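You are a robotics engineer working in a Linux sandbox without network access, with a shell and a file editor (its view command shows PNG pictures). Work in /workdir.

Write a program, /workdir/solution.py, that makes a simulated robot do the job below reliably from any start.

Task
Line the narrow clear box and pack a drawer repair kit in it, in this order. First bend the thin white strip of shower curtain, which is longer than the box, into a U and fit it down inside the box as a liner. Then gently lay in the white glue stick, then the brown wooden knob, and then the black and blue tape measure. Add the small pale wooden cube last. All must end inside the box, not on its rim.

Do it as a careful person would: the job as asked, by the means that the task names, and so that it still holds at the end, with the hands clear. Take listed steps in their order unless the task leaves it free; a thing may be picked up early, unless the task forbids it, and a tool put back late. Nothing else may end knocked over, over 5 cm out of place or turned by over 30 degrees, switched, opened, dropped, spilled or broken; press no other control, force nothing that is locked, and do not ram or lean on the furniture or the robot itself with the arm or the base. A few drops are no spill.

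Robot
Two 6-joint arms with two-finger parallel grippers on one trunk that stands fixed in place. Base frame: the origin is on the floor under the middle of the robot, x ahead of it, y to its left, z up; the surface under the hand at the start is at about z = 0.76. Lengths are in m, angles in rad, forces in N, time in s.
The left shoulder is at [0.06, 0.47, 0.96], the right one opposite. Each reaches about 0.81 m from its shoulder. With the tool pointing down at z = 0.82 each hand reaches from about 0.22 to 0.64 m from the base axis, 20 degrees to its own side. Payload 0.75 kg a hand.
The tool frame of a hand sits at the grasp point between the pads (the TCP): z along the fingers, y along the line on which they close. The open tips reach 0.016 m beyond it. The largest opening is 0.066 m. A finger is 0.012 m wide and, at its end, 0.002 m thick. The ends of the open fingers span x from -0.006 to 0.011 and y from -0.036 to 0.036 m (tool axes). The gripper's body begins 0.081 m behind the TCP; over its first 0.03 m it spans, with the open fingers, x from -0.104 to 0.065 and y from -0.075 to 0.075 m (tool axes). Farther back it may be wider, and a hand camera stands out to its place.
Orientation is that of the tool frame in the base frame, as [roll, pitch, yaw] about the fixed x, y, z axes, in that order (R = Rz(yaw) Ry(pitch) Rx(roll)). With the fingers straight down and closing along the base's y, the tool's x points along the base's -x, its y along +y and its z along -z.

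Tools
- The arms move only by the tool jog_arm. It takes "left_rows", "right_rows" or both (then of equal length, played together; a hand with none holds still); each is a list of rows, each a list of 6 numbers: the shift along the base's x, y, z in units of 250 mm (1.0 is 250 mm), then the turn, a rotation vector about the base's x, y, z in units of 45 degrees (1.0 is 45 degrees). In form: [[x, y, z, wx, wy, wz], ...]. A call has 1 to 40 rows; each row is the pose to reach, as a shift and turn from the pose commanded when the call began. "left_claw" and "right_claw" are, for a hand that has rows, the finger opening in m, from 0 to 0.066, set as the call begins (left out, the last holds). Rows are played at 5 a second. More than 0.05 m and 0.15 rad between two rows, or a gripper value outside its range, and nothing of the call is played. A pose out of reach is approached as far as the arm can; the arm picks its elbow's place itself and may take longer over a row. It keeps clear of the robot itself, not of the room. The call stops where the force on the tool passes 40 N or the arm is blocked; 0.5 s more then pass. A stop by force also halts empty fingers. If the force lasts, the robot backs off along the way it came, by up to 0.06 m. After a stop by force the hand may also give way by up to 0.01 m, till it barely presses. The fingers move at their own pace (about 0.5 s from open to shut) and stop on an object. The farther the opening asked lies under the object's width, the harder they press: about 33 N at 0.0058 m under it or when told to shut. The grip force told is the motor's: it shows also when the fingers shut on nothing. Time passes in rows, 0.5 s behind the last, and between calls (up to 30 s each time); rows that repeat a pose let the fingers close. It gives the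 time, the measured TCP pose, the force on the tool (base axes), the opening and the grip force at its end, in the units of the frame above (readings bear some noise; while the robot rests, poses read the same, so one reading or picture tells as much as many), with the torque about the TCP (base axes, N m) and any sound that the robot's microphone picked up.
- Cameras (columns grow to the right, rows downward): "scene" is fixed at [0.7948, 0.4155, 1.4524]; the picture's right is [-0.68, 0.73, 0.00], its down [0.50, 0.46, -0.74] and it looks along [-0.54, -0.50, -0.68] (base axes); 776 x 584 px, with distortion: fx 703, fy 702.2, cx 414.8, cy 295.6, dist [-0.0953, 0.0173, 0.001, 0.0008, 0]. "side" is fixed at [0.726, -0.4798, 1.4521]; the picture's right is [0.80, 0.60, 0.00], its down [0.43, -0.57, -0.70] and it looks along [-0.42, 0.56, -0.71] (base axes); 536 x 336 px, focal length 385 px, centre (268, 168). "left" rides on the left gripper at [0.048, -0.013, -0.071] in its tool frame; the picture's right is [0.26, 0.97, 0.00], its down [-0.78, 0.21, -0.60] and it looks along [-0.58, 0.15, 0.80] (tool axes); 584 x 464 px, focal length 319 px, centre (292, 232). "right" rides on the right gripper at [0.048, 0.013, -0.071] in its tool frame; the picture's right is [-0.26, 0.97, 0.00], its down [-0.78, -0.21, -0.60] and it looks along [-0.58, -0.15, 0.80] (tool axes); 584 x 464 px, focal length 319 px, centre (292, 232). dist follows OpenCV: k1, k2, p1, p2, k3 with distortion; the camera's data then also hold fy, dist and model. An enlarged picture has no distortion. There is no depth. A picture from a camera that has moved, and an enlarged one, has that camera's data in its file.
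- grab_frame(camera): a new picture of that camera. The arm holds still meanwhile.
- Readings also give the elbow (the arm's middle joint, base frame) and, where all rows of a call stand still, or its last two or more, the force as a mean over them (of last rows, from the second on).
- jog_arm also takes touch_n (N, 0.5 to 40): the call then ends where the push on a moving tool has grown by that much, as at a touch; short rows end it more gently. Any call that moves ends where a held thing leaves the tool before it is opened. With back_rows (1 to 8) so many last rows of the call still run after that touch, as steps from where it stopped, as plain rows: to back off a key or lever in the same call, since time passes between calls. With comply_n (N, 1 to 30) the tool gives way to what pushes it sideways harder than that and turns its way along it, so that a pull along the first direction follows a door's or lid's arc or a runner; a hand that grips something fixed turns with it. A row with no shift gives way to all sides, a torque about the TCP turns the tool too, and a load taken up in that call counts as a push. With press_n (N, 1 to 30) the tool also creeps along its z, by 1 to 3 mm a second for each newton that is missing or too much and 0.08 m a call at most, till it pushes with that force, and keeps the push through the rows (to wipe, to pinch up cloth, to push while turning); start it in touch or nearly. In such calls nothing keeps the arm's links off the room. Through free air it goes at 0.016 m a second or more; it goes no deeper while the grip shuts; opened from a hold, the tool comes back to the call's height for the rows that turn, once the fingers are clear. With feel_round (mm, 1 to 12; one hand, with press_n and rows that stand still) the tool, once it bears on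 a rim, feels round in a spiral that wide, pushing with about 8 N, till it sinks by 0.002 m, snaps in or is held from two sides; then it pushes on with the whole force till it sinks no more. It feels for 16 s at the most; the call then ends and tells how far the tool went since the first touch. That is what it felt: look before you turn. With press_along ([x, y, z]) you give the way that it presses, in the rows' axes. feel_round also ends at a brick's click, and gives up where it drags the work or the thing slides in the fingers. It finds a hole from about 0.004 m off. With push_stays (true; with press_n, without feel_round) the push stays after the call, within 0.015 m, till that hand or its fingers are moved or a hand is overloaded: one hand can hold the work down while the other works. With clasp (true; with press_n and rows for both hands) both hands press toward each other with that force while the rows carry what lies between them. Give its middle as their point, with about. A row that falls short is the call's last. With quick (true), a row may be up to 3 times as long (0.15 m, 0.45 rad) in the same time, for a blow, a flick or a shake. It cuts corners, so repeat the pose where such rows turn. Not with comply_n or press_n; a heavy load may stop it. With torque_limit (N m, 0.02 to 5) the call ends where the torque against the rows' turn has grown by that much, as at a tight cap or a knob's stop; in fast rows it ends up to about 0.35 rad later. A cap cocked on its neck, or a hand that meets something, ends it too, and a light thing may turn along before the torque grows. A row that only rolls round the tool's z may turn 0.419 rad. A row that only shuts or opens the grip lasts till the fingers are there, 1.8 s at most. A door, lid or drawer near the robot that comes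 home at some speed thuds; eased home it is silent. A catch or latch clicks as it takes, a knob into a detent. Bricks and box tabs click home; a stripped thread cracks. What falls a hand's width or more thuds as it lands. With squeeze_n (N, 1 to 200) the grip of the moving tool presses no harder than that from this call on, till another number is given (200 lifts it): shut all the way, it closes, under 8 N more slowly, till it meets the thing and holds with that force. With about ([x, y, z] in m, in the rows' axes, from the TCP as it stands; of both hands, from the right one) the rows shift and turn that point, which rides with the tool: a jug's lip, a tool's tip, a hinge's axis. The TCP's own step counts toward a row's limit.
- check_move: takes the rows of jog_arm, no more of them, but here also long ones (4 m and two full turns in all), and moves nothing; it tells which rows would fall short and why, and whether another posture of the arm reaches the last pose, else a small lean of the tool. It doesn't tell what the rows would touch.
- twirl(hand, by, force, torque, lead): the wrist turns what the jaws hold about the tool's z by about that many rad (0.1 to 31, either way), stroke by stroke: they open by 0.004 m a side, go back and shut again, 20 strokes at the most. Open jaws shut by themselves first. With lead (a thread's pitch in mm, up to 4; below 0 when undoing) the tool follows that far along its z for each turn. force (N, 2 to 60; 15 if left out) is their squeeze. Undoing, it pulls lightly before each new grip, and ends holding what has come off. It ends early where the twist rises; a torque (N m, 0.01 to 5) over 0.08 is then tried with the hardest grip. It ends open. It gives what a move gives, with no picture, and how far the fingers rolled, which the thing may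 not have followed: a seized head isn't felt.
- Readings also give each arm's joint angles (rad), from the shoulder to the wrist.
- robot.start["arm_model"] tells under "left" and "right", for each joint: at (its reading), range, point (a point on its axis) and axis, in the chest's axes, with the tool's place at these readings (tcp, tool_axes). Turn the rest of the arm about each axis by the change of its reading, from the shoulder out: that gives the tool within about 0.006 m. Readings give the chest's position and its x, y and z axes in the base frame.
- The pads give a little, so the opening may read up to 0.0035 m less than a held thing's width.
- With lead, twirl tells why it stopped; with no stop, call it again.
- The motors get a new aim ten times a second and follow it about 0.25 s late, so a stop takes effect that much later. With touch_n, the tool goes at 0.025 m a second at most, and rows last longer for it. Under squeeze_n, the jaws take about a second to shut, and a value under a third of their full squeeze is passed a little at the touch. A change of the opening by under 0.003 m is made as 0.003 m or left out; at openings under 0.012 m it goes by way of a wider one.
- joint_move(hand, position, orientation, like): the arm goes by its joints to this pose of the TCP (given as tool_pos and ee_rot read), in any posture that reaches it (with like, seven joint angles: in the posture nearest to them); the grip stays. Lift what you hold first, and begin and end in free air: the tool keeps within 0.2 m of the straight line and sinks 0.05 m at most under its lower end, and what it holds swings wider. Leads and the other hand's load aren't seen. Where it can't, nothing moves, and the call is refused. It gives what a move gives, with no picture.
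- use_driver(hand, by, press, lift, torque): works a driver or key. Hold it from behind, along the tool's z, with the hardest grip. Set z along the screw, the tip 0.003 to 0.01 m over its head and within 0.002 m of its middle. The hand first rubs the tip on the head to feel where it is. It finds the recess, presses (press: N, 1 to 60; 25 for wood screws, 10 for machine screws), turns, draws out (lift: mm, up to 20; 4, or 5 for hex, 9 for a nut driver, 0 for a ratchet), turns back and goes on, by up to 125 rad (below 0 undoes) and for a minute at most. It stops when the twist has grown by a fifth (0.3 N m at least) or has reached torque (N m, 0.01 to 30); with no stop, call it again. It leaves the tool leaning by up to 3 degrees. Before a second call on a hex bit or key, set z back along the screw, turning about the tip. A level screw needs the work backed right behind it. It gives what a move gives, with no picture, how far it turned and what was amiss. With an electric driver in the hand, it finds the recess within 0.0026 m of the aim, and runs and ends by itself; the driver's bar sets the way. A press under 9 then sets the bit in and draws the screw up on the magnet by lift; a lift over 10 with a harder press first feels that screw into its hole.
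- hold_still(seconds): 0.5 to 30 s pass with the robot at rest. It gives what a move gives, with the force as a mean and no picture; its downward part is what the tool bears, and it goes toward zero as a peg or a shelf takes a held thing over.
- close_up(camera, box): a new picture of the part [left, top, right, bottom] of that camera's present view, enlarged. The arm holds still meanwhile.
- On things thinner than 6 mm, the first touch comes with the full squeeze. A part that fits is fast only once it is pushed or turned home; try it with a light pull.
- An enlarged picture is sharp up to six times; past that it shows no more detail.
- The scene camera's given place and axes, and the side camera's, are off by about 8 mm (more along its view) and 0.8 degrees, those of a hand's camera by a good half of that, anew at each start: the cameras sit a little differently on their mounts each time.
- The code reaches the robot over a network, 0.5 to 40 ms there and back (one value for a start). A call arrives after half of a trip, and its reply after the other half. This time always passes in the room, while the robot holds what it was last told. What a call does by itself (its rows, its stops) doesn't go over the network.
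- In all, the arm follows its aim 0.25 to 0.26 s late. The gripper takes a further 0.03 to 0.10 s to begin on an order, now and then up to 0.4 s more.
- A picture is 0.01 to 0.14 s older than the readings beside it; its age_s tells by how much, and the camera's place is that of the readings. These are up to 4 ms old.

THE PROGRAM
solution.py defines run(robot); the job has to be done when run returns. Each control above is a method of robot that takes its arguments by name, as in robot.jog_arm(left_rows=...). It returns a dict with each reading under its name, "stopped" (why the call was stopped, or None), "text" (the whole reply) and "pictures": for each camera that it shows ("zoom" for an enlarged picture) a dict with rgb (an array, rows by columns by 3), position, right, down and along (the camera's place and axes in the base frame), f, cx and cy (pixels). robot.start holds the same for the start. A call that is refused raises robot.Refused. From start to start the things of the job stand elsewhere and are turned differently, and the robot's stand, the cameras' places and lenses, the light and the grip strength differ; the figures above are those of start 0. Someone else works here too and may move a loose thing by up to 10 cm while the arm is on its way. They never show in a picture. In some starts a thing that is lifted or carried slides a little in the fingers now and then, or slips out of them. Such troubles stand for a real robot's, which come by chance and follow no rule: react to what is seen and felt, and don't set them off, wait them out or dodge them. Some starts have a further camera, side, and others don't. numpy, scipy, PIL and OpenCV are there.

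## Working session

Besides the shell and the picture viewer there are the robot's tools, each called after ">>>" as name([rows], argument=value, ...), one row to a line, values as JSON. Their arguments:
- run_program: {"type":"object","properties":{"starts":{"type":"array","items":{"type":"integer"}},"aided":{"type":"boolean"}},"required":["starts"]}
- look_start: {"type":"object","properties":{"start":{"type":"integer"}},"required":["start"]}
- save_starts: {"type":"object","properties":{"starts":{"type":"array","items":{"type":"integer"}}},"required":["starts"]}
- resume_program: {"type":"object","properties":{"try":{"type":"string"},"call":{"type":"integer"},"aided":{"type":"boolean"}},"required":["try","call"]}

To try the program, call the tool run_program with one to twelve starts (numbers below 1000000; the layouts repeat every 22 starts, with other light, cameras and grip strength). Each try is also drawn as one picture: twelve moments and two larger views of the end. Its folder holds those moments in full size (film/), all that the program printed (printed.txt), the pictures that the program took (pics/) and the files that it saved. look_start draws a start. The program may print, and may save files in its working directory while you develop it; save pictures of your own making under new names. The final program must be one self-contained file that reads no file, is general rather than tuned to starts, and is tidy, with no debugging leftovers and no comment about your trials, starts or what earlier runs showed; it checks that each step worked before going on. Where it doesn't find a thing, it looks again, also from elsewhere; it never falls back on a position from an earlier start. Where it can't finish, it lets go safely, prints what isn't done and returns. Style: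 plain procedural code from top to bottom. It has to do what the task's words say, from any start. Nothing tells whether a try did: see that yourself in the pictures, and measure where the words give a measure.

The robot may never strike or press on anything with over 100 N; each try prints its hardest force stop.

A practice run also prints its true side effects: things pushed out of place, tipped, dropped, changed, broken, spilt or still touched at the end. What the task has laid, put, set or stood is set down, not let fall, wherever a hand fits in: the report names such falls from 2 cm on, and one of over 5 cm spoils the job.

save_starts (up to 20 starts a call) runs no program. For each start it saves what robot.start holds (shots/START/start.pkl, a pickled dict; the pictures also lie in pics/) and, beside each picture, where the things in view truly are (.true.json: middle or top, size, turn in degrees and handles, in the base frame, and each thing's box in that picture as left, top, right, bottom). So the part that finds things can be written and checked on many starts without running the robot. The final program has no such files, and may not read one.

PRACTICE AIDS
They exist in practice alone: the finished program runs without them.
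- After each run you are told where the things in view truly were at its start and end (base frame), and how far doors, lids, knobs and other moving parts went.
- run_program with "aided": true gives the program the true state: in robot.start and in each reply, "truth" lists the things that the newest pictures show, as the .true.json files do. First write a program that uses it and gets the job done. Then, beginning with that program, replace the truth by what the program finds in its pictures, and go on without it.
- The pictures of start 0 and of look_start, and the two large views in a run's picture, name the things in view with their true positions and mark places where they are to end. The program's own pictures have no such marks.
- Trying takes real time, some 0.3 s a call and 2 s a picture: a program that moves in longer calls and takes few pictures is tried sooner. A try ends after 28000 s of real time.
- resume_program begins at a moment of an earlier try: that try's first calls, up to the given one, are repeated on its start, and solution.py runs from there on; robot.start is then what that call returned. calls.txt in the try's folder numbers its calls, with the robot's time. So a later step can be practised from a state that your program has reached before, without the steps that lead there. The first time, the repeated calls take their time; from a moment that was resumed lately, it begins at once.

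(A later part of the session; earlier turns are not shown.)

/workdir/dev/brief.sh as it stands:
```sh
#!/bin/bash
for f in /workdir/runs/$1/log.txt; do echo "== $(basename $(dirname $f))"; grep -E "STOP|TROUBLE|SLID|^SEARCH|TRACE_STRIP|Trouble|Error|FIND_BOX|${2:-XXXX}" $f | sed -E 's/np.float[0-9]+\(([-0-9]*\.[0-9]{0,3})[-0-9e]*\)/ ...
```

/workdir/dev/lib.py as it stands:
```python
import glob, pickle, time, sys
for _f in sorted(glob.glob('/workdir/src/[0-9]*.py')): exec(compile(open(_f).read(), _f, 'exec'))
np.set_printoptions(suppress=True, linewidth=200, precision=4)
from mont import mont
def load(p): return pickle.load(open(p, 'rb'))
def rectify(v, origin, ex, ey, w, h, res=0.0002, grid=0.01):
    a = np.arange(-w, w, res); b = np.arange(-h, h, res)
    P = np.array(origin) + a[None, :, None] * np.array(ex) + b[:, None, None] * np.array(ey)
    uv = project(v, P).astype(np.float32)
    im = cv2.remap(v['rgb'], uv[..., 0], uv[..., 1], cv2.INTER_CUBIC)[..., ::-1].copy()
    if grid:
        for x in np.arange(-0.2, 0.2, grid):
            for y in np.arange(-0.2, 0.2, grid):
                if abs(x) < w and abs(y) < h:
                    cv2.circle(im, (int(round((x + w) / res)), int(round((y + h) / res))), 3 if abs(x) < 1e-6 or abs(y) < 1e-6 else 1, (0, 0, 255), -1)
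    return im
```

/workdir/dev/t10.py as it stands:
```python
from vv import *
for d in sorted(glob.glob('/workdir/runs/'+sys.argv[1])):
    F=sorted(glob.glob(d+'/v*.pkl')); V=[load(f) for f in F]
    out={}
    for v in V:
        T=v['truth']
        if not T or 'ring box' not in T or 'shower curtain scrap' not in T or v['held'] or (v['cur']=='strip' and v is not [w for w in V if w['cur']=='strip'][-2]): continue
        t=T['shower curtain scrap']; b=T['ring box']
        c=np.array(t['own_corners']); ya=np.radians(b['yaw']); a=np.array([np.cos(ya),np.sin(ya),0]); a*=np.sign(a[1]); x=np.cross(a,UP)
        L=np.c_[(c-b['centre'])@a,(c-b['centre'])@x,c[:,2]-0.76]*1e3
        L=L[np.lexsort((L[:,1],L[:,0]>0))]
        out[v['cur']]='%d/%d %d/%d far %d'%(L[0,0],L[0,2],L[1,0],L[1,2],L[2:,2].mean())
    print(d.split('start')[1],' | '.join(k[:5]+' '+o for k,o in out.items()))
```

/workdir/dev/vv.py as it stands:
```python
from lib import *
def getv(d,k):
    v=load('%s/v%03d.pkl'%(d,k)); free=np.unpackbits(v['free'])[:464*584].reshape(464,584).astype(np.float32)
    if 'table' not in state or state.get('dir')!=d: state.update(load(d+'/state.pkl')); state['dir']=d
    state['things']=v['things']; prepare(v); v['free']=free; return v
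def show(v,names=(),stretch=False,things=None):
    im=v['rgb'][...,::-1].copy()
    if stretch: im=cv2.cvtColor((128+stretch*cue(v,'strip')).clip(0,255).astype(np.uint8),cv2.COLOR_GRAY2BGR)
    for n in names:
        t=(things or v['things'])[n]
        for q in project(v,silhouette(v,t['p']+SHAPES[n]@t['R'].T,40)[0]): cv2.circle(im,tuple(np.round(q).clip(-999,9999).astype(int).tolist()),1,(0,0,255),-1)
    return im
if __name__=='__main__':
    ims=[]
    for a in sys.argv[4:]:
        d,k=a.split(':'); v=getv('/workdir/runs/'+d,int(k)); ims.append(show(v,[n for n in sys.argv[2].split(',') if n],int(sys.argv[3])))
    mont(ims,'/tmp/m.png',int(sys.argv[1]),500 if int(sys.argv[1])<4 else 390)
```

```bash
cd /workdir && dev/brief.sh '043*' '^OK'; cd dev; OMP_NUM_THREADS=1 python3 t10.py '043*'; grep -n -A200 "^PACK tape" ../runs/043_start98/log.txt | grep -v "  move" | cut -c1-190 | head -120
```

```text
== 043_start109
(0.016, 0.994);(0.001, 0.999);(0.001, 0.998);(4.163, 0.977);SLID tape [ -0.1   0.1 -31. ] [0. 0. 0.];OK The box is lined and packed.;
== 043_start110
(0.015, 0.995);(0.003, 0.999);(0.004, 0.999);(0.004, 0.975);OK The box is lined and packed.;
== 043_start111
(-0.002, 0.999);(-0.001, 0.999);(-0.004, 0.999);SLID tape [ 0.   0.  -4.6] [0. 0. 0.];TROUBLE Packing the cube: the cube is not where it was;SEARCH cube #247;SEARCH -> cube;TROUBLE Packing the cube: the right arm was stopped: out of reach;SEARCH cube #266;SEARCH -> cube;SLID cube [-0.   0.  -5.7] [0. 0. 0.];OK The box is lined and packed.;
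== 043_start112
(0.034, 0.997);(4.163, 0.999);(0.004, 0.999);(0.003, 0.997);OK The box is lined and packed.;
== 043_start113
(0.010, 0.999);(4.163, 0.999);(0.006, 0.998);(0.004, 0.998);OK The box is lined and packed.;
== 043_start114
(0.030, 0.997);(-0.001, 0.999);(4.163, 0.999);(-0.001, 0.993);OK The box is lined and packed.;
== 043_start115
(0.030, 0.767);(-0.002, 0.999);(-0.004, 0.999);(-0.004, 0.998);OK The box is lined and packed.;
== 043_start116
(0.006, 0.999);(0.007, 0.999);(4.163, 0.997);OK The box is lined and packed.;
== 043_start117
(0.031, 0.957);(-0.002, 0.999);(0.003, 0.999);(0.004, 0.977);TROUBLE Packing the stick: the stick is not where it was;SEARCH stick #126;SEARCH -> stick;TROUBLE Packing the stick: the stick is not where it was;SEARCH stick #155;SEARCH -> stick;OK The box is lined and packed.;
== 043_start118
(0.001, 0.999);(0.001, 0.999);(4.163, 0.982);STOP call 223 stopped in row 1 (left hand): the held thing left the tool;TROUBLE Packing the tape: the tape slipped out of the fingers;SEARCH tape #224;SEARCH -> tape;OK The box is lined and packed.;
== 043_start73
(0.006, 0.999);(0.006, 0.535);(-0.001, 0.990);OK The box is lined and packed.;
== 043_start98
(0.025, 0.747);(-0.004, 0.999);(4.163, 0.999);(-0.005, 0.998);TROUBLE Packing the stick: the stick is not where it was;SEARCH stick #127;SEARCH -> stick;STOP call 229 stopped in row 4 (left hand): the held thing left the tool;TROUBLE Packing the tape: the tape slipped out of the fingers;SEARCH tape #230;SEARCH -> tape;TROUBLE Packing the tape: the fingers did not shut on the tape;SEARCH tape #257;SEARCH -> tape;TROUBLE Packing the tape: the tape is not where it was;SEARCH tape #281;SEARCH -> tape;TROUBLE Packing the tape: the tape is not where it was;SEARCH tape #302;SEARCH -> tape;TROUBLE Packing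 the tape: the tape is not where it was;SEARCH tape #323;SEARCH -> tape;TROUBLE Packing the tape: the tape is not where it was;SEARCH tape #345;SEARCH -> tape;TROUBLE Packing the tape: the fingers did not shut on the tape;SEARCH tape #372;SEARCH -> tape;OK Stopped, as the tape could not be packed. Not in the box: tape, cube.;
109 strip -69/61 -69/57 far 53 | stick -73/57 -62/51 far 46 | knob -73/55 -63/51 far 46 | tape -72/55 -63/51 far 46 | cube -72/55 -63/51 far 46
110 strip -57/60 -74/58 far 53 | stick -61/46 -74/52 far 52 | knob -67/48 -69/52 far 51 | tape -69/48 -67/51 far 47 | cube -70/48 -66/51 far 47
111 strip -72/65 -69/59 far 51 | stick -62/58 -74/54 far 45 | knob -72/55 -63/45 far 45 | tape -73/55 -62/45 far 42 | cube -73/55 -62/44 far 43
112 strip -52/56 -74/60 far 51 | stick -46/51 -67/58 far 48 | knob -49/18 -47/40 far 47 | tape -49/19 -47/40 far 42 | cube -49/18 -40/31 far 42
113 strip -41/57 -70/61 far 43 | stick -21/37 -44/59 far 40 | knob -13/6 -21/20 far 40 | tape -12/6 -21/20 far 37 | cube -12/6 -22/21 far 37
114 strip -60/45 -74/58 far 58 | stick -59/46 -69/55 far 49 | knob -62/45 -68/56 far 49 | tape -60/47 -67/52 far 45 | cube -58/45 -65/51 far 45
115 strip -60/51 -73/54 far 61 | stick -68/48 -58/48 far 54 | knob -68/48 -66/46 far 55 | tape -68/48 -66/46 far 48 | cube -68/48 -66/46 far 47
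116 strip -76/65 -71/38 far 41 | stick -75/65 -71/37 far 33 | knob -73/59 -68/30 far 34 | tape -73/59 -68/30 far 34 | cube -72/59 -68/31 far 34
117 strip -62/45 -66/59 far 60 | stick -63/43 -58/52 far 55 | knob -64/42 -65/51 far 55 | tape -63/40 -66/51 far 52 | cube -63/40 -65/51 far 51
118 strip -74/62 -65/56 far 52 | stick -68/56 -70/50 far 44 | knob -71/56 -68/49 far 44 | tape -70/55 -67/49 far 44 | cube -70/55 -67/49 far 44
73 strip -74/62 -68/35 far 31 | stick -75/61 -68/29 far 29 | knob -78/69 -69/27 far 29 | tape -77/68 -69/28 far 28 | cube -77/68 -69/27 far 28
98 strip -66/60 -72/57 far 56 | stick -70/57 -65/51 far 47 | knob -69/56 -65/51 far 47 | tape -69/56 -65/51 far 47
175:PACK tape #216
176-TAKE ('tape', 'left', 'lean 0.15', 'cost 10.9 room 0.0120 0.0019', (-1, -1)) #216
179-  look 23 l  box [0.415, -0.02, 0.79] y-76.0 t0 tape [0.332, 0.273, 0.793] y48.0 t1
180-  fit tape [23] [0.3424 0.2697 0.761 ] y-131.4 moved [1.2 0.1 0. ] clear 0.41 seen 0.79
181-  fit tape [23] [0.3414 0.2687 0.761 ] y-132.9 moved [ 0.2 -0.8  0. ] clear 0.44 seen 0.76
185-  grip l 0.0000 gap 0.0316 #226
188-PUT ('tape',) #228
189-STOP call 229 stopped in row 4 (left hand): the held thing left the tool; the commanded pose is now the measured one | left joints allow a turn about the tool's z of: [4.363, -1.745] sto
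191-  grip l 0.0516 gap 0.0516 #230
192-TROUBLE Packing the tape: the tape slipped out of the fingers
193-SEARCH tape #230
196-  look 24 l  box [0.415, -0.02, 0.79] y-76.0 t0 tape [0.39, 0.242, 0.776] y3.0 t90
198-  look 25 l  box [0.415, -0.02, 0.79] y-76.0 t0 tape [0.39, 0.242, 0.776] y3.0 t90
200-  look 26 l  box [0.415, -0.02, 0.79] y-76.0 t0 tape [0.39, 0.242, 0.776] y3.0 t90
202-  look 27 l  box [0.415, -0.02, 0.79] y-76.0 t0 tape [0.39, 0.242, 0.776] y3.0 t90
203-find tape 4 None
204-find tape 4 None
207-  look 28 r  box [0.415, -0.02, 0.79] y-76.0 t0 tape [0.39, 0.242, 0.776] y3.0 t90
208-find tape 5 (array([0.3976, 0.2706, 0.779 ]), np.float64(1.5), np.float64(0.66), np.float64(5.0))
209-SEARCH -> tape
210-TAKE ('tape', 'left', 'lean 0.90', 'cost 2.6 room 0.0120 0.0120', (-1, -1)) #247
214-  look 29 l  box [0.415, -0.02, 0.79] y-76.0 t0 tape [0.39, 0.242, 0.776] y3.0 t90
215-  fit tape [29] [0.3986 0.2671 0.779 ] y-178.0 moved [ 1.1 -3.5  0. ] clear 0.45 seen 0.93
216-  fit tape [29] [0.3987 0.2671 0.779 ] y-178.0 moved [ 1.1 -3.5  0. ] clear 0.45 seen 0.92
220-  grip l 0.0000 gap 0.0 #256
221-  grip l 0.0660 gap 0.0659 #257
222-TROUBLE Packing the tape: the fingers did not shut on the tape
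223-SEARCH tape #257
228-  look 30 l  box [0.415, -0.02, 0.79] y-76.0 t0 tape [0.388, 0.255, 0.776] y-2.0 t90
230-  look 31 l  box [0.415, -0.02, 0.79] y-76.0 t0 tape [0.388, 0.255, 0.776] y-2.0 t90
232-  look 32 l  box [0.415, -0.02, 0.79] y-76.0 t0 tape [0.388, 0.255, 0.776] y-2.0 t90
234-  look 33 l  box [0.415, -0.02, 0.79] y-76.0 t0 tape [0.388, 0.255, 0.776] y-2.0 t90
235-find tape 4 (array([0.399 , 0.2668, 0.761 ]), np.float64(-3.2), np.float64(0.48), np.float64(4.0))
236-SEARCH -> tape
237-TAKE ('tape', 'left', 'lean 0.15', 'cost 12.6 room 0.0120 0.0019', (-1, -1)) #273
241-  look 34 l  box [0.415, -0.02, 0.79] y-76.0 t0 tape [0.388, 0.255, 0.776] y-2.0 t90
242-  fit tape [34] [0.3973 0.266  0.761 ] y175.7 moved [-1.7 -0.8  0. ] clear 0.08 seen 0.70
243-  fit tape [34] [0.3893 0.2605 0.761 ] y172.0 moved [-9.7 -6.4  0. ] clear 0.32 seen 0.55
245-  look 35 l  box [0.415, -0.02, 0.79] y-76.0 t0 tape [0.388, 0.255, 0.776] y-2.0 t90
246-  fit tape [35] [0.3985 0.2613 0.761 ] y176.5 moved [-0.5 -5.5  0. ] clear 0.23 seen 0.57
247-  fit tape [35] [0.3929 0.2611 0.761 ] y174.2 moved [-6.1 -5.7  0. ] clear 0.38 seen 0.54
248-TROUBLE Packing the tape: the tape is not where it was
249-SEARCH tape #281
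252-  look 36 l  box [0.415, -0.02, 0.79] y-76.0 t0 tape [0.388, 0.255, 0.776] y-2.0 t90
254-  look 37 l  box [0.415, -0.02, 0.79] y-76.0 t0 tape [0.388, 0.255, 0.776] y-2.0 t90
256-  look 38 l  box [0.415, -0.02, 0.79] y-76.0 t0 tape [0.388, 0.255, 0.776] y-2.0 t90
258-  look 39 l  box [0.415, -0.02, 0.79] y-76.0 t0 tape [0.388, 0.255, 0.776] y-2.0 t90
259-find tape 4 (array([0.3993, 0.2669, 0.761 ]), np.float64(-3.6), np.float64(0.48), np.float64(4.0))
260-SEARCH -> tape
261-TAKE ('tape', 'left', 'lean 0.30', 'cost 13.4 room 0.0120 0.0007', (-1, -1)) #294
265-  look 40 l  box [0.415, -0.02, 0.79] y-76.0 t0 tape [0.388, 0.255, 0.776] y-2.0 t90
266-  fit tape [40] [0.4002 0.2638 0.761 ] y-179.8 moved [ 0.8 -3.1  0. ] clear 0.03 seen 0.57
267-  fit tape [40] [0.3878 0.2603 0.761 ] y175.8 moved [-11.5  -6.6   0. ] clear 0.35 seen 0.45
269-  look 41 l  box [0.415, -0.02, 0.79] y-76.0 t0 tape [0.388, 0.255, 0.776] y-2.0 t90
270-  fit tape [41] [0.3993 0.2669 0.761 ] y174.4 moved [0. 0. 0.] clear 0.00 seen 0.49
271-  fit tape [41] [0.3923 0.261  0.761 ] y-177.3 moved [-7.  -5.9  0. ] clear 0.42 seen 0.41
272-TROUBLE Packing the tape: the tape is not where it was
273-SEARCH tape #302
276-  look 42 l  box [0.415, -0.02, 0.79] y-76.0 t0 tape [0.388, 0.255, 0.776] y-2.0 t90
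278-  look 43 l  box [0.415, -0.02, 0.79] y-76.0 t0 tape [0.388, 0.255, 0.776] y-2.0 t90
280-  look 44 l  box [0.415, -0.02, 0.79] y-76.0 t0 tape [0.388, 0.255, 0.776] y-2.0 t90
282-  look 45 l  box [0.415, -0.02, 0.79] y-76.0 t0 tape [0.388, 0.255, 0.776] y-2.0 t90
283-find tape 4 (array([0.3992, 0.2668, 0.761 ]), np.float64(176.5), np.float64(0.48), np.float64(4.0))
284-SEARCH -> tape
285-TAKE ('tape', 'left', 'lean 0.15', 'cost 14.6 room 0.0120 0.0019', (-1, -1)) #315
289-  look 46 l  box [0.415, -0.02, 0.79] y-76.0 t0 tape [0.388, 0.255, 0.776] y-2.0 t90
290-  fit tape [46] [0.3976 0.2654 0.761 ] y174.6 moved [-1.7 -1.4  0. ] clear 0.08 seen 0.71
291-  fit tape [46] [0.3898 0.26   0.761 ] y172.6 moved [-9.4 -6.8  0. ] clear 0.32 seen 0.55
293-  look 47 l  box [0.415, -0.02, 0.79] y-76.0 t0 tape [0.388, 0.255, 0.776] y-2.0 t90
294-  fit tape [47] [0.3987 0.2618 0.761 ] y176.0 moved [-0.5 -5.1  0. ] clear 0.23 seen 0.56
295-  fit tape [47] [0.3929 0.2619 0.761 ] y176.1 moved [-6.3 -4.9  0. ] clear 0.38 seen 0.51
296-TROUBLE Packing the tape: the tape is not where it was
297-SEARCH tape #323
300-  look 48 l  box [0.415, -0.02, 0.79] y-76.0 t0 tape [0.388, 0.255, 0.776] y-2.0 t90
302-  look 49 l  box [0.415, -0.02, 0.79] y-76.0 t0 tape [0.388, 0.255, 0.776] y-2.0 t90
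304-  look 50 l  box [0.415, -0.02, 0.79] y-76.0 t0 tape [0.388, 0.255, 0.776] y-2.0 t90
306-  look 51 l  box [0.415, -0.02, 0.79] y-76.0 t0 tape [0.388, 0.255, 0.776] y-2.0 t90
307-find tape 4 (array([0.3991, 0.2669, 0.761 ]), np.float64(-3.2), np.float64(0.47), np.float64(4.0))
308-SEARCH -> tape
309-TAKE ('tape', 'left', 'lean 0.30', 'cost 15.4 room 0.0120 0.0007', (-1, -1)) #336
313-  look 52 l  box [0.415, -0.02, 0.79] y-76.0 t0 tape [0.388, 0.255, 0.776] y-2.0 t90
314-  fit tape [52] [0.3999 0.2644 0.761 ] y179.2 moved [ 0.8 -2.5  0. ] clear 0.03 seen 0.57
315-  fit tape [52] [0.3873 0.2602 0.761 ] y172.5 moved [-11.8  -6.8   0. ] clear 0.36 seen 0.45
317-  look 53 l  box [0.415, -0.02, 0.79] y-76.0 t0 tape [0.388, 0.255, 0.776] y-2.0 t90
318-  fit tape [53] [0.3991 0.2669 0.761 ] y178.5 moved [0. 0. 0.] clear 0.00 seen 0.50
319-  fit tape [53] [0.3921 0.2619 0.761 ] y-179.4 moved [-7. -5.  0.] clear 0.41 seen 0.43
320-TROUBLE Packing the tape: the tape is not where it was
321-SEARCH tape #345
324-  look 54 l  box [0.415, -0.02, 0.79] y-76.0 t0 tape [0.388, 0.255, 0.776] y-2.0 t90
326-  look 55 l  box [0.415, -0.02, 0.79] y-76.0 t0 tape [0.388, 0.255, 0.776] y-2.0 t90
328-  look 56 l  box [0.415, -0.02, 0.79] y-76.0 t0 tape [0.388, 0.255, 0.776] y-2.0 t90
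330-  look 57 l  box [0.415, -0.02, 0.79] y-76.0 t0 tape [0.388, 0.255, 0.776] y-2.0 t90
331-find tape 4 (array([0.3994, 0.2668, 0.761 ]), np.float64(-3.6), np.float64(0.47), np.float64(4.0))
332-SEARCH -> tape
333-TAKE ('tape', 'left', 'lean 0.45', 'cost 15.7 room 0.0120 0.0003', (-1, -1)) #358
337-  look 58 l  box [0.415, -0.02, 0.79] y-76.0 t0 tape [0.388, 0.255, 0.776] y-2.0 t90
338-  fit tape [58] [0.3994 0.2679 0.761 ] y172.8 moved [0.  1.1 0. ] clear 0.01 seen 0.54
339-  fit tape [58] [0.3854 0.2598 0.761 ] y-178.7 moved [-14.  -7.   0.] clear 0.36 seen 0.40
341-  look 59 l  box [0.415, -0.02, 0.79] y-76.0 t0 tape [0.388, 0.255, 0.776] y-2.0 t90
342-  fit tape [59] [0.3994 0.2668 0.761 ] y170.2 moved [0. 0. 0.] clear 0.00 seen 0.43
343-  fit tape [59] [0.3905 0.2609 0.761 ] y-179.6 moved [-8.9 -5.9  0. ] clear 0.46 seen 0.36
347-  grip l 0.0000 gap 0.0 #371
348-  grip l 0.0560 gap 0.0559 #372
349-TROUBLE Packing the tape: the fingers did not shut on the tape
350-SEARCH tape #372
355-  look 60 l  box [0.415, -0.02, 0.79] y-76.0 t0 tape [0.395, 0.206, 0.776] y3.0 t90
357-  look 61 l  box [0.415, -0.02, 0.79] y-76.0 t0 tape [0.395, 0.206, 0.776] y3.0 t90
359-  look 62 l  box [0.415, -0.02, 0.79] y-76.0 t0 tape [0.395, 0.206, 0.776] y3.0 t90
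361-  look 63 l  box [0.415, -0.02, 0.79] y-76.0 t0 tape [0.395, 0.206, 0.776] y3.0 t90
362-find tape 4 (array([0.404 , 0.2177, 0.761 ]), np.float64(-178.7), np.float64(0.48), np.float64(4.0))
363-SEARCH -> tape
364-  grip r 0.0660 gap 0.0659 #388
365-  grip l 0.0660 gap 0.0659 #389
366-OK Stopped, as the tape could not be packed. Not in the box: tape, cube.
367-END 515.8
```

View /workdir/runs/043_start98/film.png

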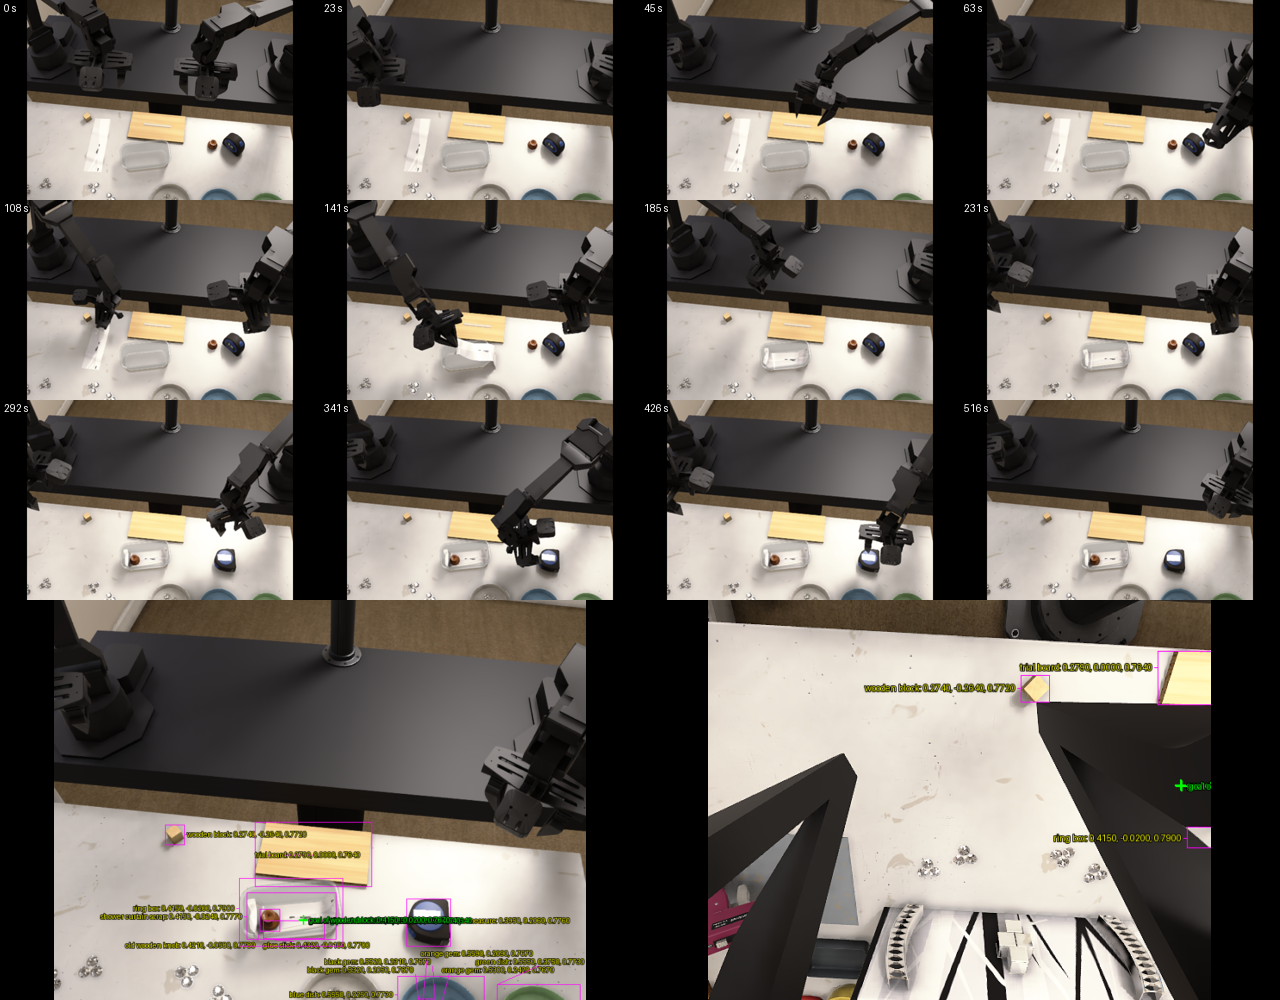

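```bash
cd /workdir/dev && OMP_NUM_THREADS=1 python3 vv.py 3 tape 0 043_start98:25 043_start98:27 043_start98:28 043_start98:29 043_start98:31 043_start98:34; sed -n 186,222p ../runs/043_start98/log.txt | cut -c1-170; grep -l "tape.*t90" ../runs/*/log.txt
```

```text
  move l [0.344 0.272 0.075] err [-0.8  0.5 -2.2] 0.6 F [ -2.   1. -13.] gap 0.0316 #227 
  move l [0.344 0.272 0.13 ] err [ 1.1 -0.3 -0.8] 0.3 F [ -0.  -1. -12.] gap 0.0316 #228 
PUT ('tape',) #228
STOP call 229 stopped in row 4 (left hand): the held thing left the tool; the commanded pose is now the measured one | left joints allow a turn about the tool's z of: [4.
  move l [ 0.411 -0.009  0.13 ] err [-54.2 236.4  -0.6] 105.3 F [0. 0. 0.] gap 0.0 #229 stopped in row 4 (left hand): the held thing left the tool; the commanded pose is 
  grip l 0.0516 gap 0.0516 #230
TROUBLE Packing the tape: the tape slipped out of the fingers
SEARCH tape #230
  move r [ 0.293 -0.361  0.284] err [ 4.5  3.9 -3.7] 0.7 F [13.  7.  4.] gap 0.0659 #231 
  move l [0.447 0.276 0.184] err [ 0.1 -0.7 -6.1] 2.9 F [-14.   6.  -2.] gap 0.0656 #232 
  look 24 l  box [0.415, -0.02, 0.79] y-76.0 t0 tape [0.39, 0.242, 0.776] y3.0 t90
  move l [0.394 0.322 0.184] err [-0.  -2.2  5.3] 1.1 F [14. -6.  1.] gap 0.0656 #235 
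  look 25 l  box [0.415, -0.02, 0.79] y-76.0 t0 tape [0.39, 0.242, 0.776] y3.0 t90
  move l [0.324 0.324 0.184] err [1.  0.5 3.2] 0.7 F [12. -4.  2.] gap 0.0656 #238 
  look 26 l  box [0.415, -0.02, 0.79] y-76.0 t0 tape [0.39, 0.242, 0.776] y3.0 t90
  move l [0.27  0.28  0.184] err [-0.8  0.6  0.7] 0.7 F [10. -8.  2.] gap 0.0656 #241 
  look 27 l  box [0.415, -0.02, 0.79] y-76.0 t0 tape [0.39, 0.242, 0.776] y3.0 t90
find tape 4 None
find tape 4 None
  move l [0.293 0.361 0.284] err [ 2.5 -1.6 -2.6] 0.4 F [-9.  4. -5.] gap 0.0656 #244 
  move r [0.286 0.018 0.184] err [ -0.6  -0.6 -12.6] 1.1 F [ -6. -16.  -1.] gap 0.0659 #245 
  look 28 r  box [0.415, -0.02, 0.79] y-76.0 t0 tape [0.39, 0.242, 0.776] y3.0 t90
find tape 5 (array([0.3976, 0.2706, 0.779 ]), np.float64(1.5), np.float64(0.66), np.float64(5.0))
SEARCH -> tape
TAKE ('tape', 'left', 'lean 0.90', 'cost 2.6 room 0.0120 0.0120', (-1, -1)) #247
  move r [ 0.388 -0.299  0.254] err [0.7 2.5 7.2] 1.7 F [ -1.   1. -10.] gap 0.0659 #248 
  move l [0.399 0.217 0.13 ] err [-4.9  2.6 -6.3] 2.9 F [-11.  14.   0.] gap 0.0656 #249 
  move l [0.399 0.217 0.051] err [-0.2  1.5  0.6] 0.4 F [ 2. -3.  5.] gap 0.0656 #250 
  look 29 l  box [0.415, -0.02, 0.79] y-76.0 t0 tape [0.39, 0.242, 0.776] y3.0 t90
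  fit tape [29] [0.3986 0.2671 0.779 ] y-178.0 moved [ 1.1 -3.5  0. ] clear 0.45 seen 0.93
  fit tape [29] [0.3987 0.2671 0.779 ] y-178.0 moved [ 1.1 -3.5  0. ] clear 0.45 seen 0.92
  move l [0.4   0.213 0.051] err [-0.3 -0.  -0.4] 0.3 F [-11.  14.   2.] gap 0.0656 #253 
  move l [0.4   0.213 0.02 ] err [-0.8 -0.6  0.3] 0.5 F [ 3. -3.  4.] gap 0.0656 #254 
  move l [0.4   0.213 0.014] err [-0.6 -0.1 -0.7] 0.2 F [-12.  12.   3.] gap 0.0656 #255 
  grip l 0.0000 gap 0.0 #256
  grip l 0.0660 gap 0.0659 #257
TROUBLE Packing the tape: the fingers did not shut on the tape
../runs/043_start98/log.txt
```

View /tmp/m.png

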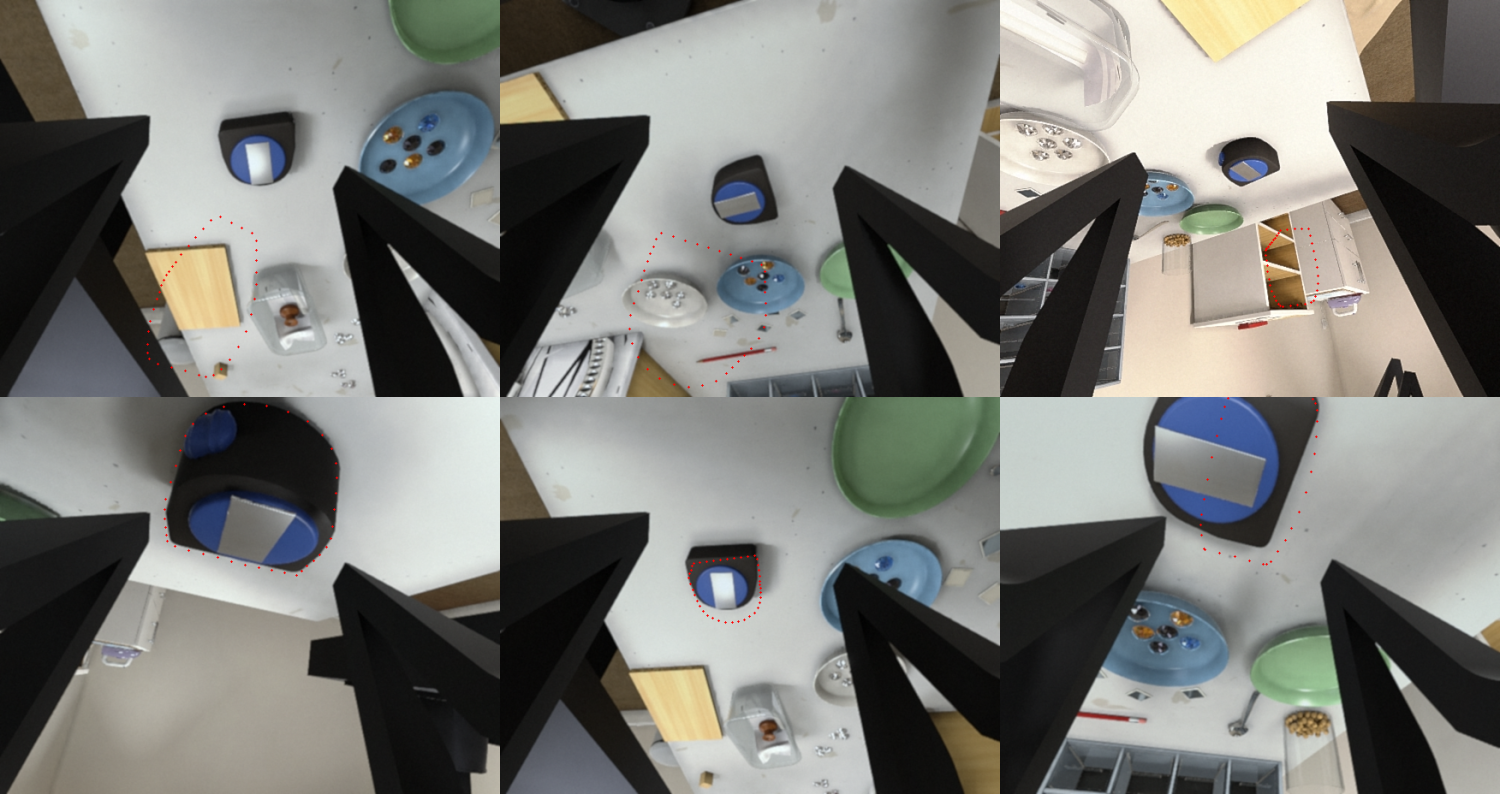

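```bash
cd /workdir && ls -d runs/*/ | wc -l; grep -l "^PACK tape" runs/*/log.txt | wc -l; for f in $(grep -l "tape slipped" runs/*/log.txt); do echo "== $f"; grep -B4 -A12 "tape slipped" $f | grep -E "STOP|move . .*left the|look" | head -3 | cut -c1-150; done; grep -h "^SLID" runs/04*/log.txt | sort | uniq -c
```

```text
182
77
== runs/028_start10/log.txt
STOP call 221 stopped in row 1 (left hand): the held thing left the tool; the commanded pose is now the measured one | right joints allow a turn about
  move r [ 0.293 -0.361  0.283] err [ 92.6  62.2 -13.7] 67.7 F [8. 4. 5.] gap 0.0659 #221 stopped in row 1 (left hand): the held thing left the tool; 
== runs/029_start22/log.txt
STOP call 214 stopped in row 4 (left hand): the held thing left the tool; the commanded pose is now the measured one | left joints allow a turn about 
  move l [0.338 0.237 0.075] err [-0.  -2.2  0.3] 0.1 F [ 0. -2.  0.] gap 0.0 #214 stopped in row 4 (left hand): the held thing left the tool; the com
  look 19 l  box [0.399, 0.0, 0.79] y-91.0 t0 tape [0.334, 0.238, 0.793] y-161.0 t1
== runs/040_start72/log.txt
STOP call 210 stopped in row 4 (left hand): the held thing left the tool; the commanded pose is now the measured one | left joints allow a turn about 
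  move l [0.417 0.238 0.13 ] err [ 2.4 -1.9 -5.1] 0.8 F [-4.  1. -2.] gap 0.0 #210 stopped in row 4 (left hand): the held thing left the tool; the com
  look 19 l  box [0.399, 0.0, 0.79] y-89.0 t0 tape [0.418, 0.221, 0.793] y61.0 t1
== runs/043_start118/log.txt
STOP call 223 stopped in row 1 (left hand): the held thing left the tool; the commanded pose is now the measured one | left joints allow a turn about 
  move l [0.447 0.165 0.13 ] err [  2.3  -1.9 -49.8] 0.7 F [ 4. -3.  2.] gap 0.0 #223 stopped in row 1 (left hand): the held thing left the tool; the 
  look 18 l  box [0.408, -0.045, 0.79] y100.0 t0 tape [0.447, 0.172, 0.793] y-79.0 t1
== runs/043_start98/log.txt
STOP call 229 stopped in row 4 (left hand): the held thing left the tool; the commanded pose is now the measured one | left joints allow a turn about 
  move l [ 0.411 -0.009  0.13 ] err [-54.2 236.4  -0.6] 105.3 F [0. 0. 0.] gap 0.0 #229 stopped in row 4 (left hand): the held thing left the tool; th
  look 24 l  box [0.415, -0.02, 0.79] y-76.0 t0 tape [0.39, 0.242, 0.776] y3.0 t90
      1 SLID cube [-0.   0.  -5.7] [0. 0. 0.]
      1 SLID cube [-0. -0. -4.] [0. 0. 0.]
      1 SLID tape [  0.   -0.  -13.4] [0. 0. 0.]
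      1 SLID tape [ -0.1   0.1 -31. ] [0. 0. 0.]
      1 SLID tape [ 0.   0.  -4.6] [0. 0. 0.]
      1 SLID tape [ 0.   0.  -6.3] [0. 0. 0.]
      1 SLID tape [ 0.  -0.  -4.7] [0. 0. 0.]
      1 SLID tape [-0.  -0.1 -6.2] [0. 0. 0.]
```

```bash
cd /workdir/dev && for s in 112 113 116 73; do grep -E "PLAN_LINER ->|^DRAPE|SKEW|grip . 0.0000|INSPECT|look" ../runs/043_start$s/log.txt | head -16 | cut -c1-110 | tr '\n' ';' | sed -E 's/box \[[^]]*\] y[-0-9.]* t[0-9]+//g; s/np.float[0-9]+//g; s/strip \[[^]]*\] top [0-9.]*//g'; echo; done; cat t22.py t10.py
```

```text
PLAN_LINER -> ('right', 1, 1, 0.35);  look 1 r   ;  look 2 l   ;  grip r 0.0000 gap 0.0015 #84;DRAPE ('right', 1, 0.13999999999999999) #86;  look 3 l   ;SKEW_ON_RIM -> ((0.03450000000000007), (0.9972726));  look 4 l   ;SKEW_ON_RIM -> ((4.163336342344337e-17), (0.9992976));  look 5 l   ;SKEW_ON_RIM -> ((0.004500000000000046), (0.9999343));INSPECT  #112;  look 6 r   ;  look 7 l   ;  look 8 l   stick [0.28, 0.0, 0.774] y0.0 t90;  grip l 0.0000 gap 0.0097 #133;
PLAN_LINER -> ('right', 1, 1, 0.35);  look 1 r   ;  look 2 l   ;  grip r 0.0000 gap 0.0023 #84;DRAPE ('right', 1, 0.13999999999999999) #86;  look 3 l   ;SKEW_ON_RIM -> ((0.010500000000000051), (0.9990988));  look 4 l   ;SKEW_ON_RIM -> ((4.163336342344337e-17), (0.99999034));  look 5 l   ;SKEW_ON_RIM -> ((0.006000000000000047), (0.9981055));INSPECT  #112;  look 6 r   ;  look 7 l   ;  look 8 l   stick [0.28, 0.0, 0.774] y0.0 t90;  grip l 0.0000 gap 0.0097 #129;
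PLAN_LINER -> ('right', 1, 1, 0.35);  look 1 r   ;  look 2 l   ;  grip r 0.0000 gap 0.0018 #84;DRAPE ('right', 1, 0.13999999999999999) #86;  look 3 l   ;SKEW_ON_RIM -> ((0.006000000000000047), (0.9999728));  look 4 l   ;SKEW_ON_RIM -> ((0.007500000000000048), (0.9998082));INSPECT  #105;  look 5 r   ;  look 6 l   ;  look 7 l   stick [0.28, 0.0, 0.774] y0.0 t90;  grip l 0.0000 gap 0.0095 #120;  look 8 r   stick [0.401, 0.004, 0.84] y179.0 t90;  look 9 l   stick [0.401, 0.004, 0.84] y178.0 t90;
PLAN_LINER -> ('right', 1, 1, 0.35);  look 1 r   ;  look 2 l   ;  grip r 0.0000 gap 0.0015 #83;DRAPE ('right', 1, 0.13999999999999999) #85;  look 3 l   ;SKEW_ON_RIM -> ((0.006000000000000047), (0.9997716));  look 4 l   ;SKEW_ON_RIM -> ((0.006000000000000047), (0.535573));INSPECT  #103;  look 5 r   ;  look 6 l   ;  look 7 l   stick [0.28, 0.0, 0.774] y0.0 t90;  grip l 0.0000 gap 0.0096 #125;  look 8 r   stick [0.396, 0.0, 0.84] y1.0 t90;  look 9 l   stick [0.396, 0.0, 0.84] y1.0 t90;
from vv import *
import re
for d in sorted(sum([glob.glob('/workdir/runs/'+a) for a in sys.argv[1:]],[])):
    L=open(d+'/log.txt').read().split('\n')
    i=max(k for k,l in enumerate(L) if l.startswith('PINCH_STRIP')); j=next(k for k in range(i,len(L)) if L[k].startswith('  grip'))
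    fits=[l for l in L[i:j] if l.startswith('  fit')]
    e=next(k for k in range(j,len(L)) if L[k].startswith('INSPECT'))
    mv=[l for l in L[j:e] if l.startswith('  move r')]
    gaps=[re.search(r'gap ([\d.e-]+)',l).group(1) for l in mv]
    V=[load(f) for f in sorted(glob.glob(d+'/v*.pkl'))]
    v=[w for w in V if w['cur']=='strip'][-2]; T=v['truth']; t=T['shower curtain scrap']; b=T['ring box']
    c=np.array(t['own_corners']); ya=np.radians(b['yaw']); a=np.array([np.cos(ya),np.sin(ya),0]); a*=np.sign(a[1])
    C=np.c_[(c-b['centre'])@a,c[:,2]-0.76]*1e3; C=C[np.argsort(C[:,0])]
    print(d[-9:],'pinch err',re.findall(r'\[([^\]]*)\]',L[j-1])[1],'moved',re.findall(r'moved \[([^\]]*)\]',fits[-1]),'gaps',gaps[0],gaps[1],gaps[2],gaps[-3],'last errs',[re.findall(r'\[([^\]]*)\]',l)[1] for l in mv[-3:-1]],'near',C[:2,1].round(),'far',C[2:,1].mean().round())
from vv import *
for d in sorted(glob.glob('/workdir/runs/'+sys.argv[1])):
    F=sorted(glob.glob(d+'/v*.pkl')); V=[load(f) for f in F]
    out={}
    for v in V:
        T=v['truth']
        if not T or 'ring box' not in T or 'shower curtain scrap' not in T or v['held'] or (v['cur']=='strip' and v is not [w for w in V if w['cur']=='strip'][-2]): continue
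        t=T['shower curtain scrap']; b=T['ring box']
        c=np.array(t['own_corners']); ya=np.radians(b['yaw']); a=np.array([np.cos(ya),np.sin(ya),0]); a*=np.sign(a[1]); x=np.cross(a,UP)
        L=np.c_[(c-b['centre'])@a,(c-b['centre'])@x,c[:,2]-0.76]*1e3
        L=L[np.lexsort((L[:,1],L[:,0]>0))]
        out[v['cur']]='%d/%d %d/%d far %d'%(L[0,0],L[0,2],L[1,0],L[1,2],L[2:,2].mean())
    print(d.split('start')[1],' | '.join(k[:5]+' '+o for k,o in out.items()))
```

```bash
cd /workdir/dev && OMP_NUM_THREADS=1 python3 vv.py 3 "" 0 043_start112:6 043_start113:6 043_start110:6 043_start112:7 043_start113:7 043_start116:5; OMP_NUM_THREADS=1 python3 t22.py '04[0-3]*' | cut -c1-220
```

```text
0_start72 pinch err 2.1 1.7 7.7 moved ['0.  1.2 0. '] gaps 0.0018 0.0018 0.0018 0.0018 last errs ['-0.1 -0.8 -0.1', ' 0.5 -0.2  1.8'] near [48. 44.] far 62.0
0_start73 pinch err  1.8 -0.3  9.2 moved ['0.  0.8 0. '] gaps 0.0019 0.0019 0.0019 0.0019 last errs ['-0.8 -1.2 -0.9', ' 1.3 -1.6 -0.6'] near [26. 22.] far 59.0
0_start74 pinch err  1.6 -0.7  7.8 moved [' 0.  -0.4  0. '] gaps 0.0017 0.0017 0.0017 0.0017 last errs [' 0.  -0.5 -0.3', ' 0.4 -0.3 -0. '] near [30. 30.] far 57.0
0_start75 pinch err 1.2 1.8 8.8 moved ['0. 0. 0.'] gaps 0.0014 0.0014 0.0017 0.0014 last errs ['-0.2 -2.1  0.6', '-1.5  1.8 -0.1'] near [45. 42.] far 65.0
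0_start76 pinch err 1.1 0.4 7.9 moved ['-1.2  1.8  0. '] gaps 0.0015 0.0015 0.0015 0.0015 last errs ['-1.8 -1.8 -0.7', '1.2 1.3 0.7'] near [31. 16.] far 56.0
0_start77 pinch err -0.6 -0.2  7.9 moved ['-0.4  0.5  0. '] gaps 0.0016 0.0016 0.0016 0.0016 last errs [' 0.7 -2.1 -0.8', '-0.8 -2.1 -1. '] near [31. 24.] far 61.0
0_start78 pinch err 1.5 0.4 8.3 moved ['0.  0.8 0. '] gaps 0.0016 0.0016 0.0016 0.0016 last errs [' 0.1 -0.8  0.4', '-1.2 -0.   0.9'] near [47. 46.] far 62.0
0_start79 pinch err 1.7 0.6 8.8 moved ['0. 0. 0.'] gaps 0.0018 0.0018 0.0018 0.0018 last errs ['-2.3 -1.2 -1. ', '1.1 1.8 1. '] near [18. 16.] far 63.0
0_start80 pinch err  0.7 -0.3  8.5 moved ['0. 0. 0.'] gaps 0.0015 0.0015 0.0015 0.0015 last errs ['-0.6 -2.3 -0.5', '0.9 0.8 2.4'] near [34. 61.] far 63.0
0_start81 pinch err 0.9 1.7 8.8 moved ['-0.8  0.   0. '] gaps 0.0017 0.0017 0.0017 0.0017 last errs ['-1.5 -1.2 -0.9', ' 0.2 -0.1  0.1'] near [43. 38.] far 66.0
0_start82 pinch err 0.7 1.7 8.8 moved ['0. 0. 0.'] gaps 0.0017 0.0017 0.0017 0.0017 last errs ['-1.9 -0.4 -1.7', '-0.4  0.   2.1'] near [18. 23.] far 61.0
0_start83 pinch err 1.6 1.6 8.8 moved ['-1.2  0.   0. '] gaps 0.0013 0.0013 0.0015 0.0015 last errs ['-0.9 -1.1  0. ', '-0.4  0.9  1.6'] near [47. 43.] far 63.0
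_start210 pinch err -0.9 -0.8  7.7 moved ['0.  0.8 0. '] gaps 0.0014 0.0014 0.0014 0.0014 last errs ['-1.7 -0.2  1.9', '-0.5  1.6 -1.8'] near [34. 50.] far 56.0
_start214 pinch err 2.2 1.3 9.7 moved ['-1.4 -0.6  0. '] gaps 0.0016 0.0016 0.0016 0.0016 last errs ['-1.5  0.1  0.5', '-0.1 -1.3  1.3'] near [31. 26.] far 31.0
_start230 pinch err 1.6 0.3 7.9 moved ['0. 0. 0.'] gaps 0.0016 0.0016 0.0016 0.0016 last errs ['-0.1 -0.5  0.3', '0.9 0.8 2. '] near [38. 27.] far 50.0
_start255 pinch err 0.7 1.1 9.1 moved ['-0.8  0.   0. '] gaps 0.0014 0.0014 0.0014 0.0014 last errs ['-0.3  0.7  0.4', '1.  1.8 1.8'] near [54. 50.] far 57.0
_start275 pinch err 2.1 0.7 8.  moved ['0.  0.6 0. '] gaps 0.0017 0.0017 0.0017 0.0017 last errs ['-0.4 -1.5 -1.2', '1.4 0.2 3.5'] near [39. 23.] far 34.0
_start294 pinch err 1.3 0.3 7.  moved ['-0.8  0.8  0. '] gaps 0.0014 0.0014 0.0016 0.0014 last errs ['-0.7 -0.9 -0.3', '0.1 0.2 2.2'] near [57. 53.] far 57.0
_start316 pinch err  0.6 -0.1  7.6 moved [' 0.  -1.8  0. '] gaps 0.0014 0.0014 0.0016 0.0014 last errs ['-0.4  0.3  1.2', '0.9 0.3 2.2'] near [27. 33.] far 46.0
_start317 pinch err 0.7 0.9 8.4 moved ['0.  0.9 0. '] gaps 0.0014 0.0014 0.0016 0.0014 last errs ['-1.6 -0.3  0.3', '-0.8 -0.  -1.5'] near [35. 55.] far 51.0
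_start318 pinch err 0.8 0.1 8.1 moved ['0. 0. 0.'] gaps 0.0014 0.0014 0.0014 0.0014 last errs ['-1.3 -0.4  0.2', '0.7 1.7 1.4'] near [56. 62.] far 54.0
1_start87 pinch err  1.9 -0.2  7.3 moved ['0.4 1.2 0. '] gaps 0.0016 0.0016 0.0016 0.0016 last errs [' 1.4 -2.5  0.4', '0.5 1.7 0.5'] near [39. 34.] far 48.0
_start100 pinch err 1.7 1.1 8.3 moved ['0. 0. 0.'] gaps 0.0016 0.0014 0.0014 0.0014 last errs ['-1.1 -1.2  0.6', ' 0.6  0.4 -0.1'] near [61. 63.] far 54.0
_start104 pinch err 0.3 0.9 9.7 moved ['0.  0.8 0. '] gaps 0.0015 0.0015 0.0015 0.0015 last errs [' 0.1  0.4 -0.3', '0.6 1.7 4.2'] near [65. 62.] far 49.0
_start108 pinch err 2.  1.1 8.8 moved ['0.  0.8 0. '] gaps 0.0016 0.0016 0.0016 0.0016 last errs ['-1.3 -0.2  1. ', ' 0.8 -0.3 -0.8'] near [36. 60.] far 51.0
_start214 pinch err 1.8 2.2 9.9 moved ['-0.8 -0.6  0. '] gaps 0.0016 0.0016 0.0016 0.0016 last errs [' 0.4 -0.7 -0.3', '-0.   0.4  1.5'] near [40. 59.] far 55.0
_start275 pinch err  2.9 -0.8  8.5 moved ['-0.4  1.3  0. '] gaps 0.0014 0.0014 0.0014 0.0014 last errs ['-1.  -0.1  1.7', '1.4 1.8 1.1'] near [53. 55.] far 58.0
2_start65 pinch err -0.4  0.3  6.2 moved [' 0.  -0.4  0. '] gaps 0.0014 0.0014 0.0014 0.0014 last errs ['-0.7 -0.7 -0.2', '1.  1.8 1.1'] near [58. 63.] far 56.0
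2_start92 pinch err 1.7 1.8 9.3 moved ['-0.4  0.   0. '] gaps 0.0016 0.0016 0.0016 0.0016 last errs ['-1.1 -0.6  0.1', '-0.1 -0.4 -0.3'] near [39. 56.] far 56.0
2_start93 pinch err -0.  -0.   9.4 moved ['-0.4 -0.4  0. '] gaps 0.0014 0.0014 0.0014 0.0014 last errs [' 0.2 -0.5  1.1', '1.2 0.1 0.6'] near [55. 54.] far 60.0
2_start94 pinch err 0.3 0.6 8.3 moved ['-0.8 -0.8  0. '] gaps 0.0016 0.0016 0.0016 0.0016 last errs ['-0.5 -1.1  0.2', '-0.5 -0.8  0.1'] near [57. 53.] far 60.0
2_start95 pinch err 1.5 0.6 8.7 moved ['0.  1.2 0. '] gaps 0.0018 0.0018 0.0018 0.0018 last errs [' 0.6 -1.   0.5', '0.6 2.2 1.8'] near [40. 63.] far 50.0
2_start96 pinch err 1.2 0.3 6.8 moved ['-0.4  0.   0. '] gaps 0.0017 0.0017 0.0017 0.0017 last errs ['-0.5 -1.1  1. ', '-0.3 -0.8 -0.2'] near [64. 39.] far 47.0
2_start98 pinch err 1.8 1.2 8.4 moved ['-0.4 -0.6  0. '] gaps 0.0016 0.0016 0.0016 0.0016 last errs ['-0.4 -1.3  0. ', '0.8 1.4 1.4'] near [61. 55.] far 56.0
_start109 pinch err -0.2 -1.5  6.8 moved ['0. 0. 0.'] gaps 0.0014 0.0014 0.0014 0.0014 last errs [' 0.1 -1.4  0.2', '0.7 0.1 2.3'] near [62. 58.] far 53.0
_start110 pinch err 2.  1.4 7.5 moved ['-0.8  0.8  0. '] gaps 0.0013 0.0013 0.0013 0.0013 last errs ['-0.4 -1.6 -0.5', '-0.   0.6  1.5'] near [59. 61.] far 53.0
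_start111 pinch err  0.3 -0.6  7.2 moved ['0.  0.8 0. '] gaps 0.0016 0.0016 0.0016 0.0016 last errs ['-1.2 -2.4 -0.8', ' 0.5  0.1 -0.6'] near [66. 60.] far 52.0
_start112 pinch err -0.1  1.7  8.7 moved ['0.  0.8 0. '] gaps 0.0015 0.0015 0.0015 0.0015 last errs ['-0.4 -0.9  0.4', '-1.1  0.1 -0.2'] near [61. 57.] far 52.0
_start113 pinch err  1.6 -0.4  7.4 moved ['0. 0. 0.'] gaps 0.0016 0.0016 0.0016 0.0016 last errs ['-0.6 -1.5 -0.9', '1.3 1.4 3.3'] near [62. 58.] far 43.0
_start114 pinch err 1.9 1.  8.7 moved ['-0.8  2.1  0. '] gaps 0.0015 0.0015 0.0015 0.0015 last errs ['-0.7 -1.   0.1', '2.2 1.1 3.7'] near [59. 45.] far 58.0
_start115 pinch err 1.3 1.2 9.4 moved ['-0.4  0.   0. '] gaps 0.0017 0.0017 0.0017 0.0017 last errs [' 0.4 -0.5  0.1', ' 0.1 -0.2 -1.4'] near [55. 51.] far 62.0
_start116 pinch err 0.9 1.  8.3 moved [' 0.  -0.6  0. '] gaps 0.0018 0.0018 0.0018 0.0018 last errs ['-0.4 -0.8 -1.2', ' 1.4 -0.1  1.1'] near [66. 38.] far 42.0
_start117 pinch err 1.4 1.7 8.9 moved ['-0.8  0.   0. '] gaps 0.0016 0.0016 0.0014 0.0014 last errs ['-1.  -1.1  0.1', '0.6 2.2 0.8'] near [60. 45.] far 61.0
_start118 pinch err 0.3 0.4 7.3 moved ['0.8 0.  0. '] gaps 0.0016 0.0016 0.0016 0.0016 last errs ['-0.7 -0.4  0.2', ' 0.3  0.7 -0.2'] near [63. 57.] far 53.0
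3_start73 pinch err 1.4 1.2 8.8 moved ['-0.8  0.   0. '] gaps 0.0015 0.0015 0.0015 0.0015 last errs [' 0.1 -1.4  0.1', '0.7 1.4 1.3'] near [63. 35.] far 31.0
3_start98 pinch err 0.8 0.7 8.4 moved ['-0.4 -0.4  0. '] gaps 0.0016 0.0016 0.0014 0.0016 last errs ['-0.7 -2.  -0.5', '1.3 1.2 2. '] near [58. 61.] far 57.0
```

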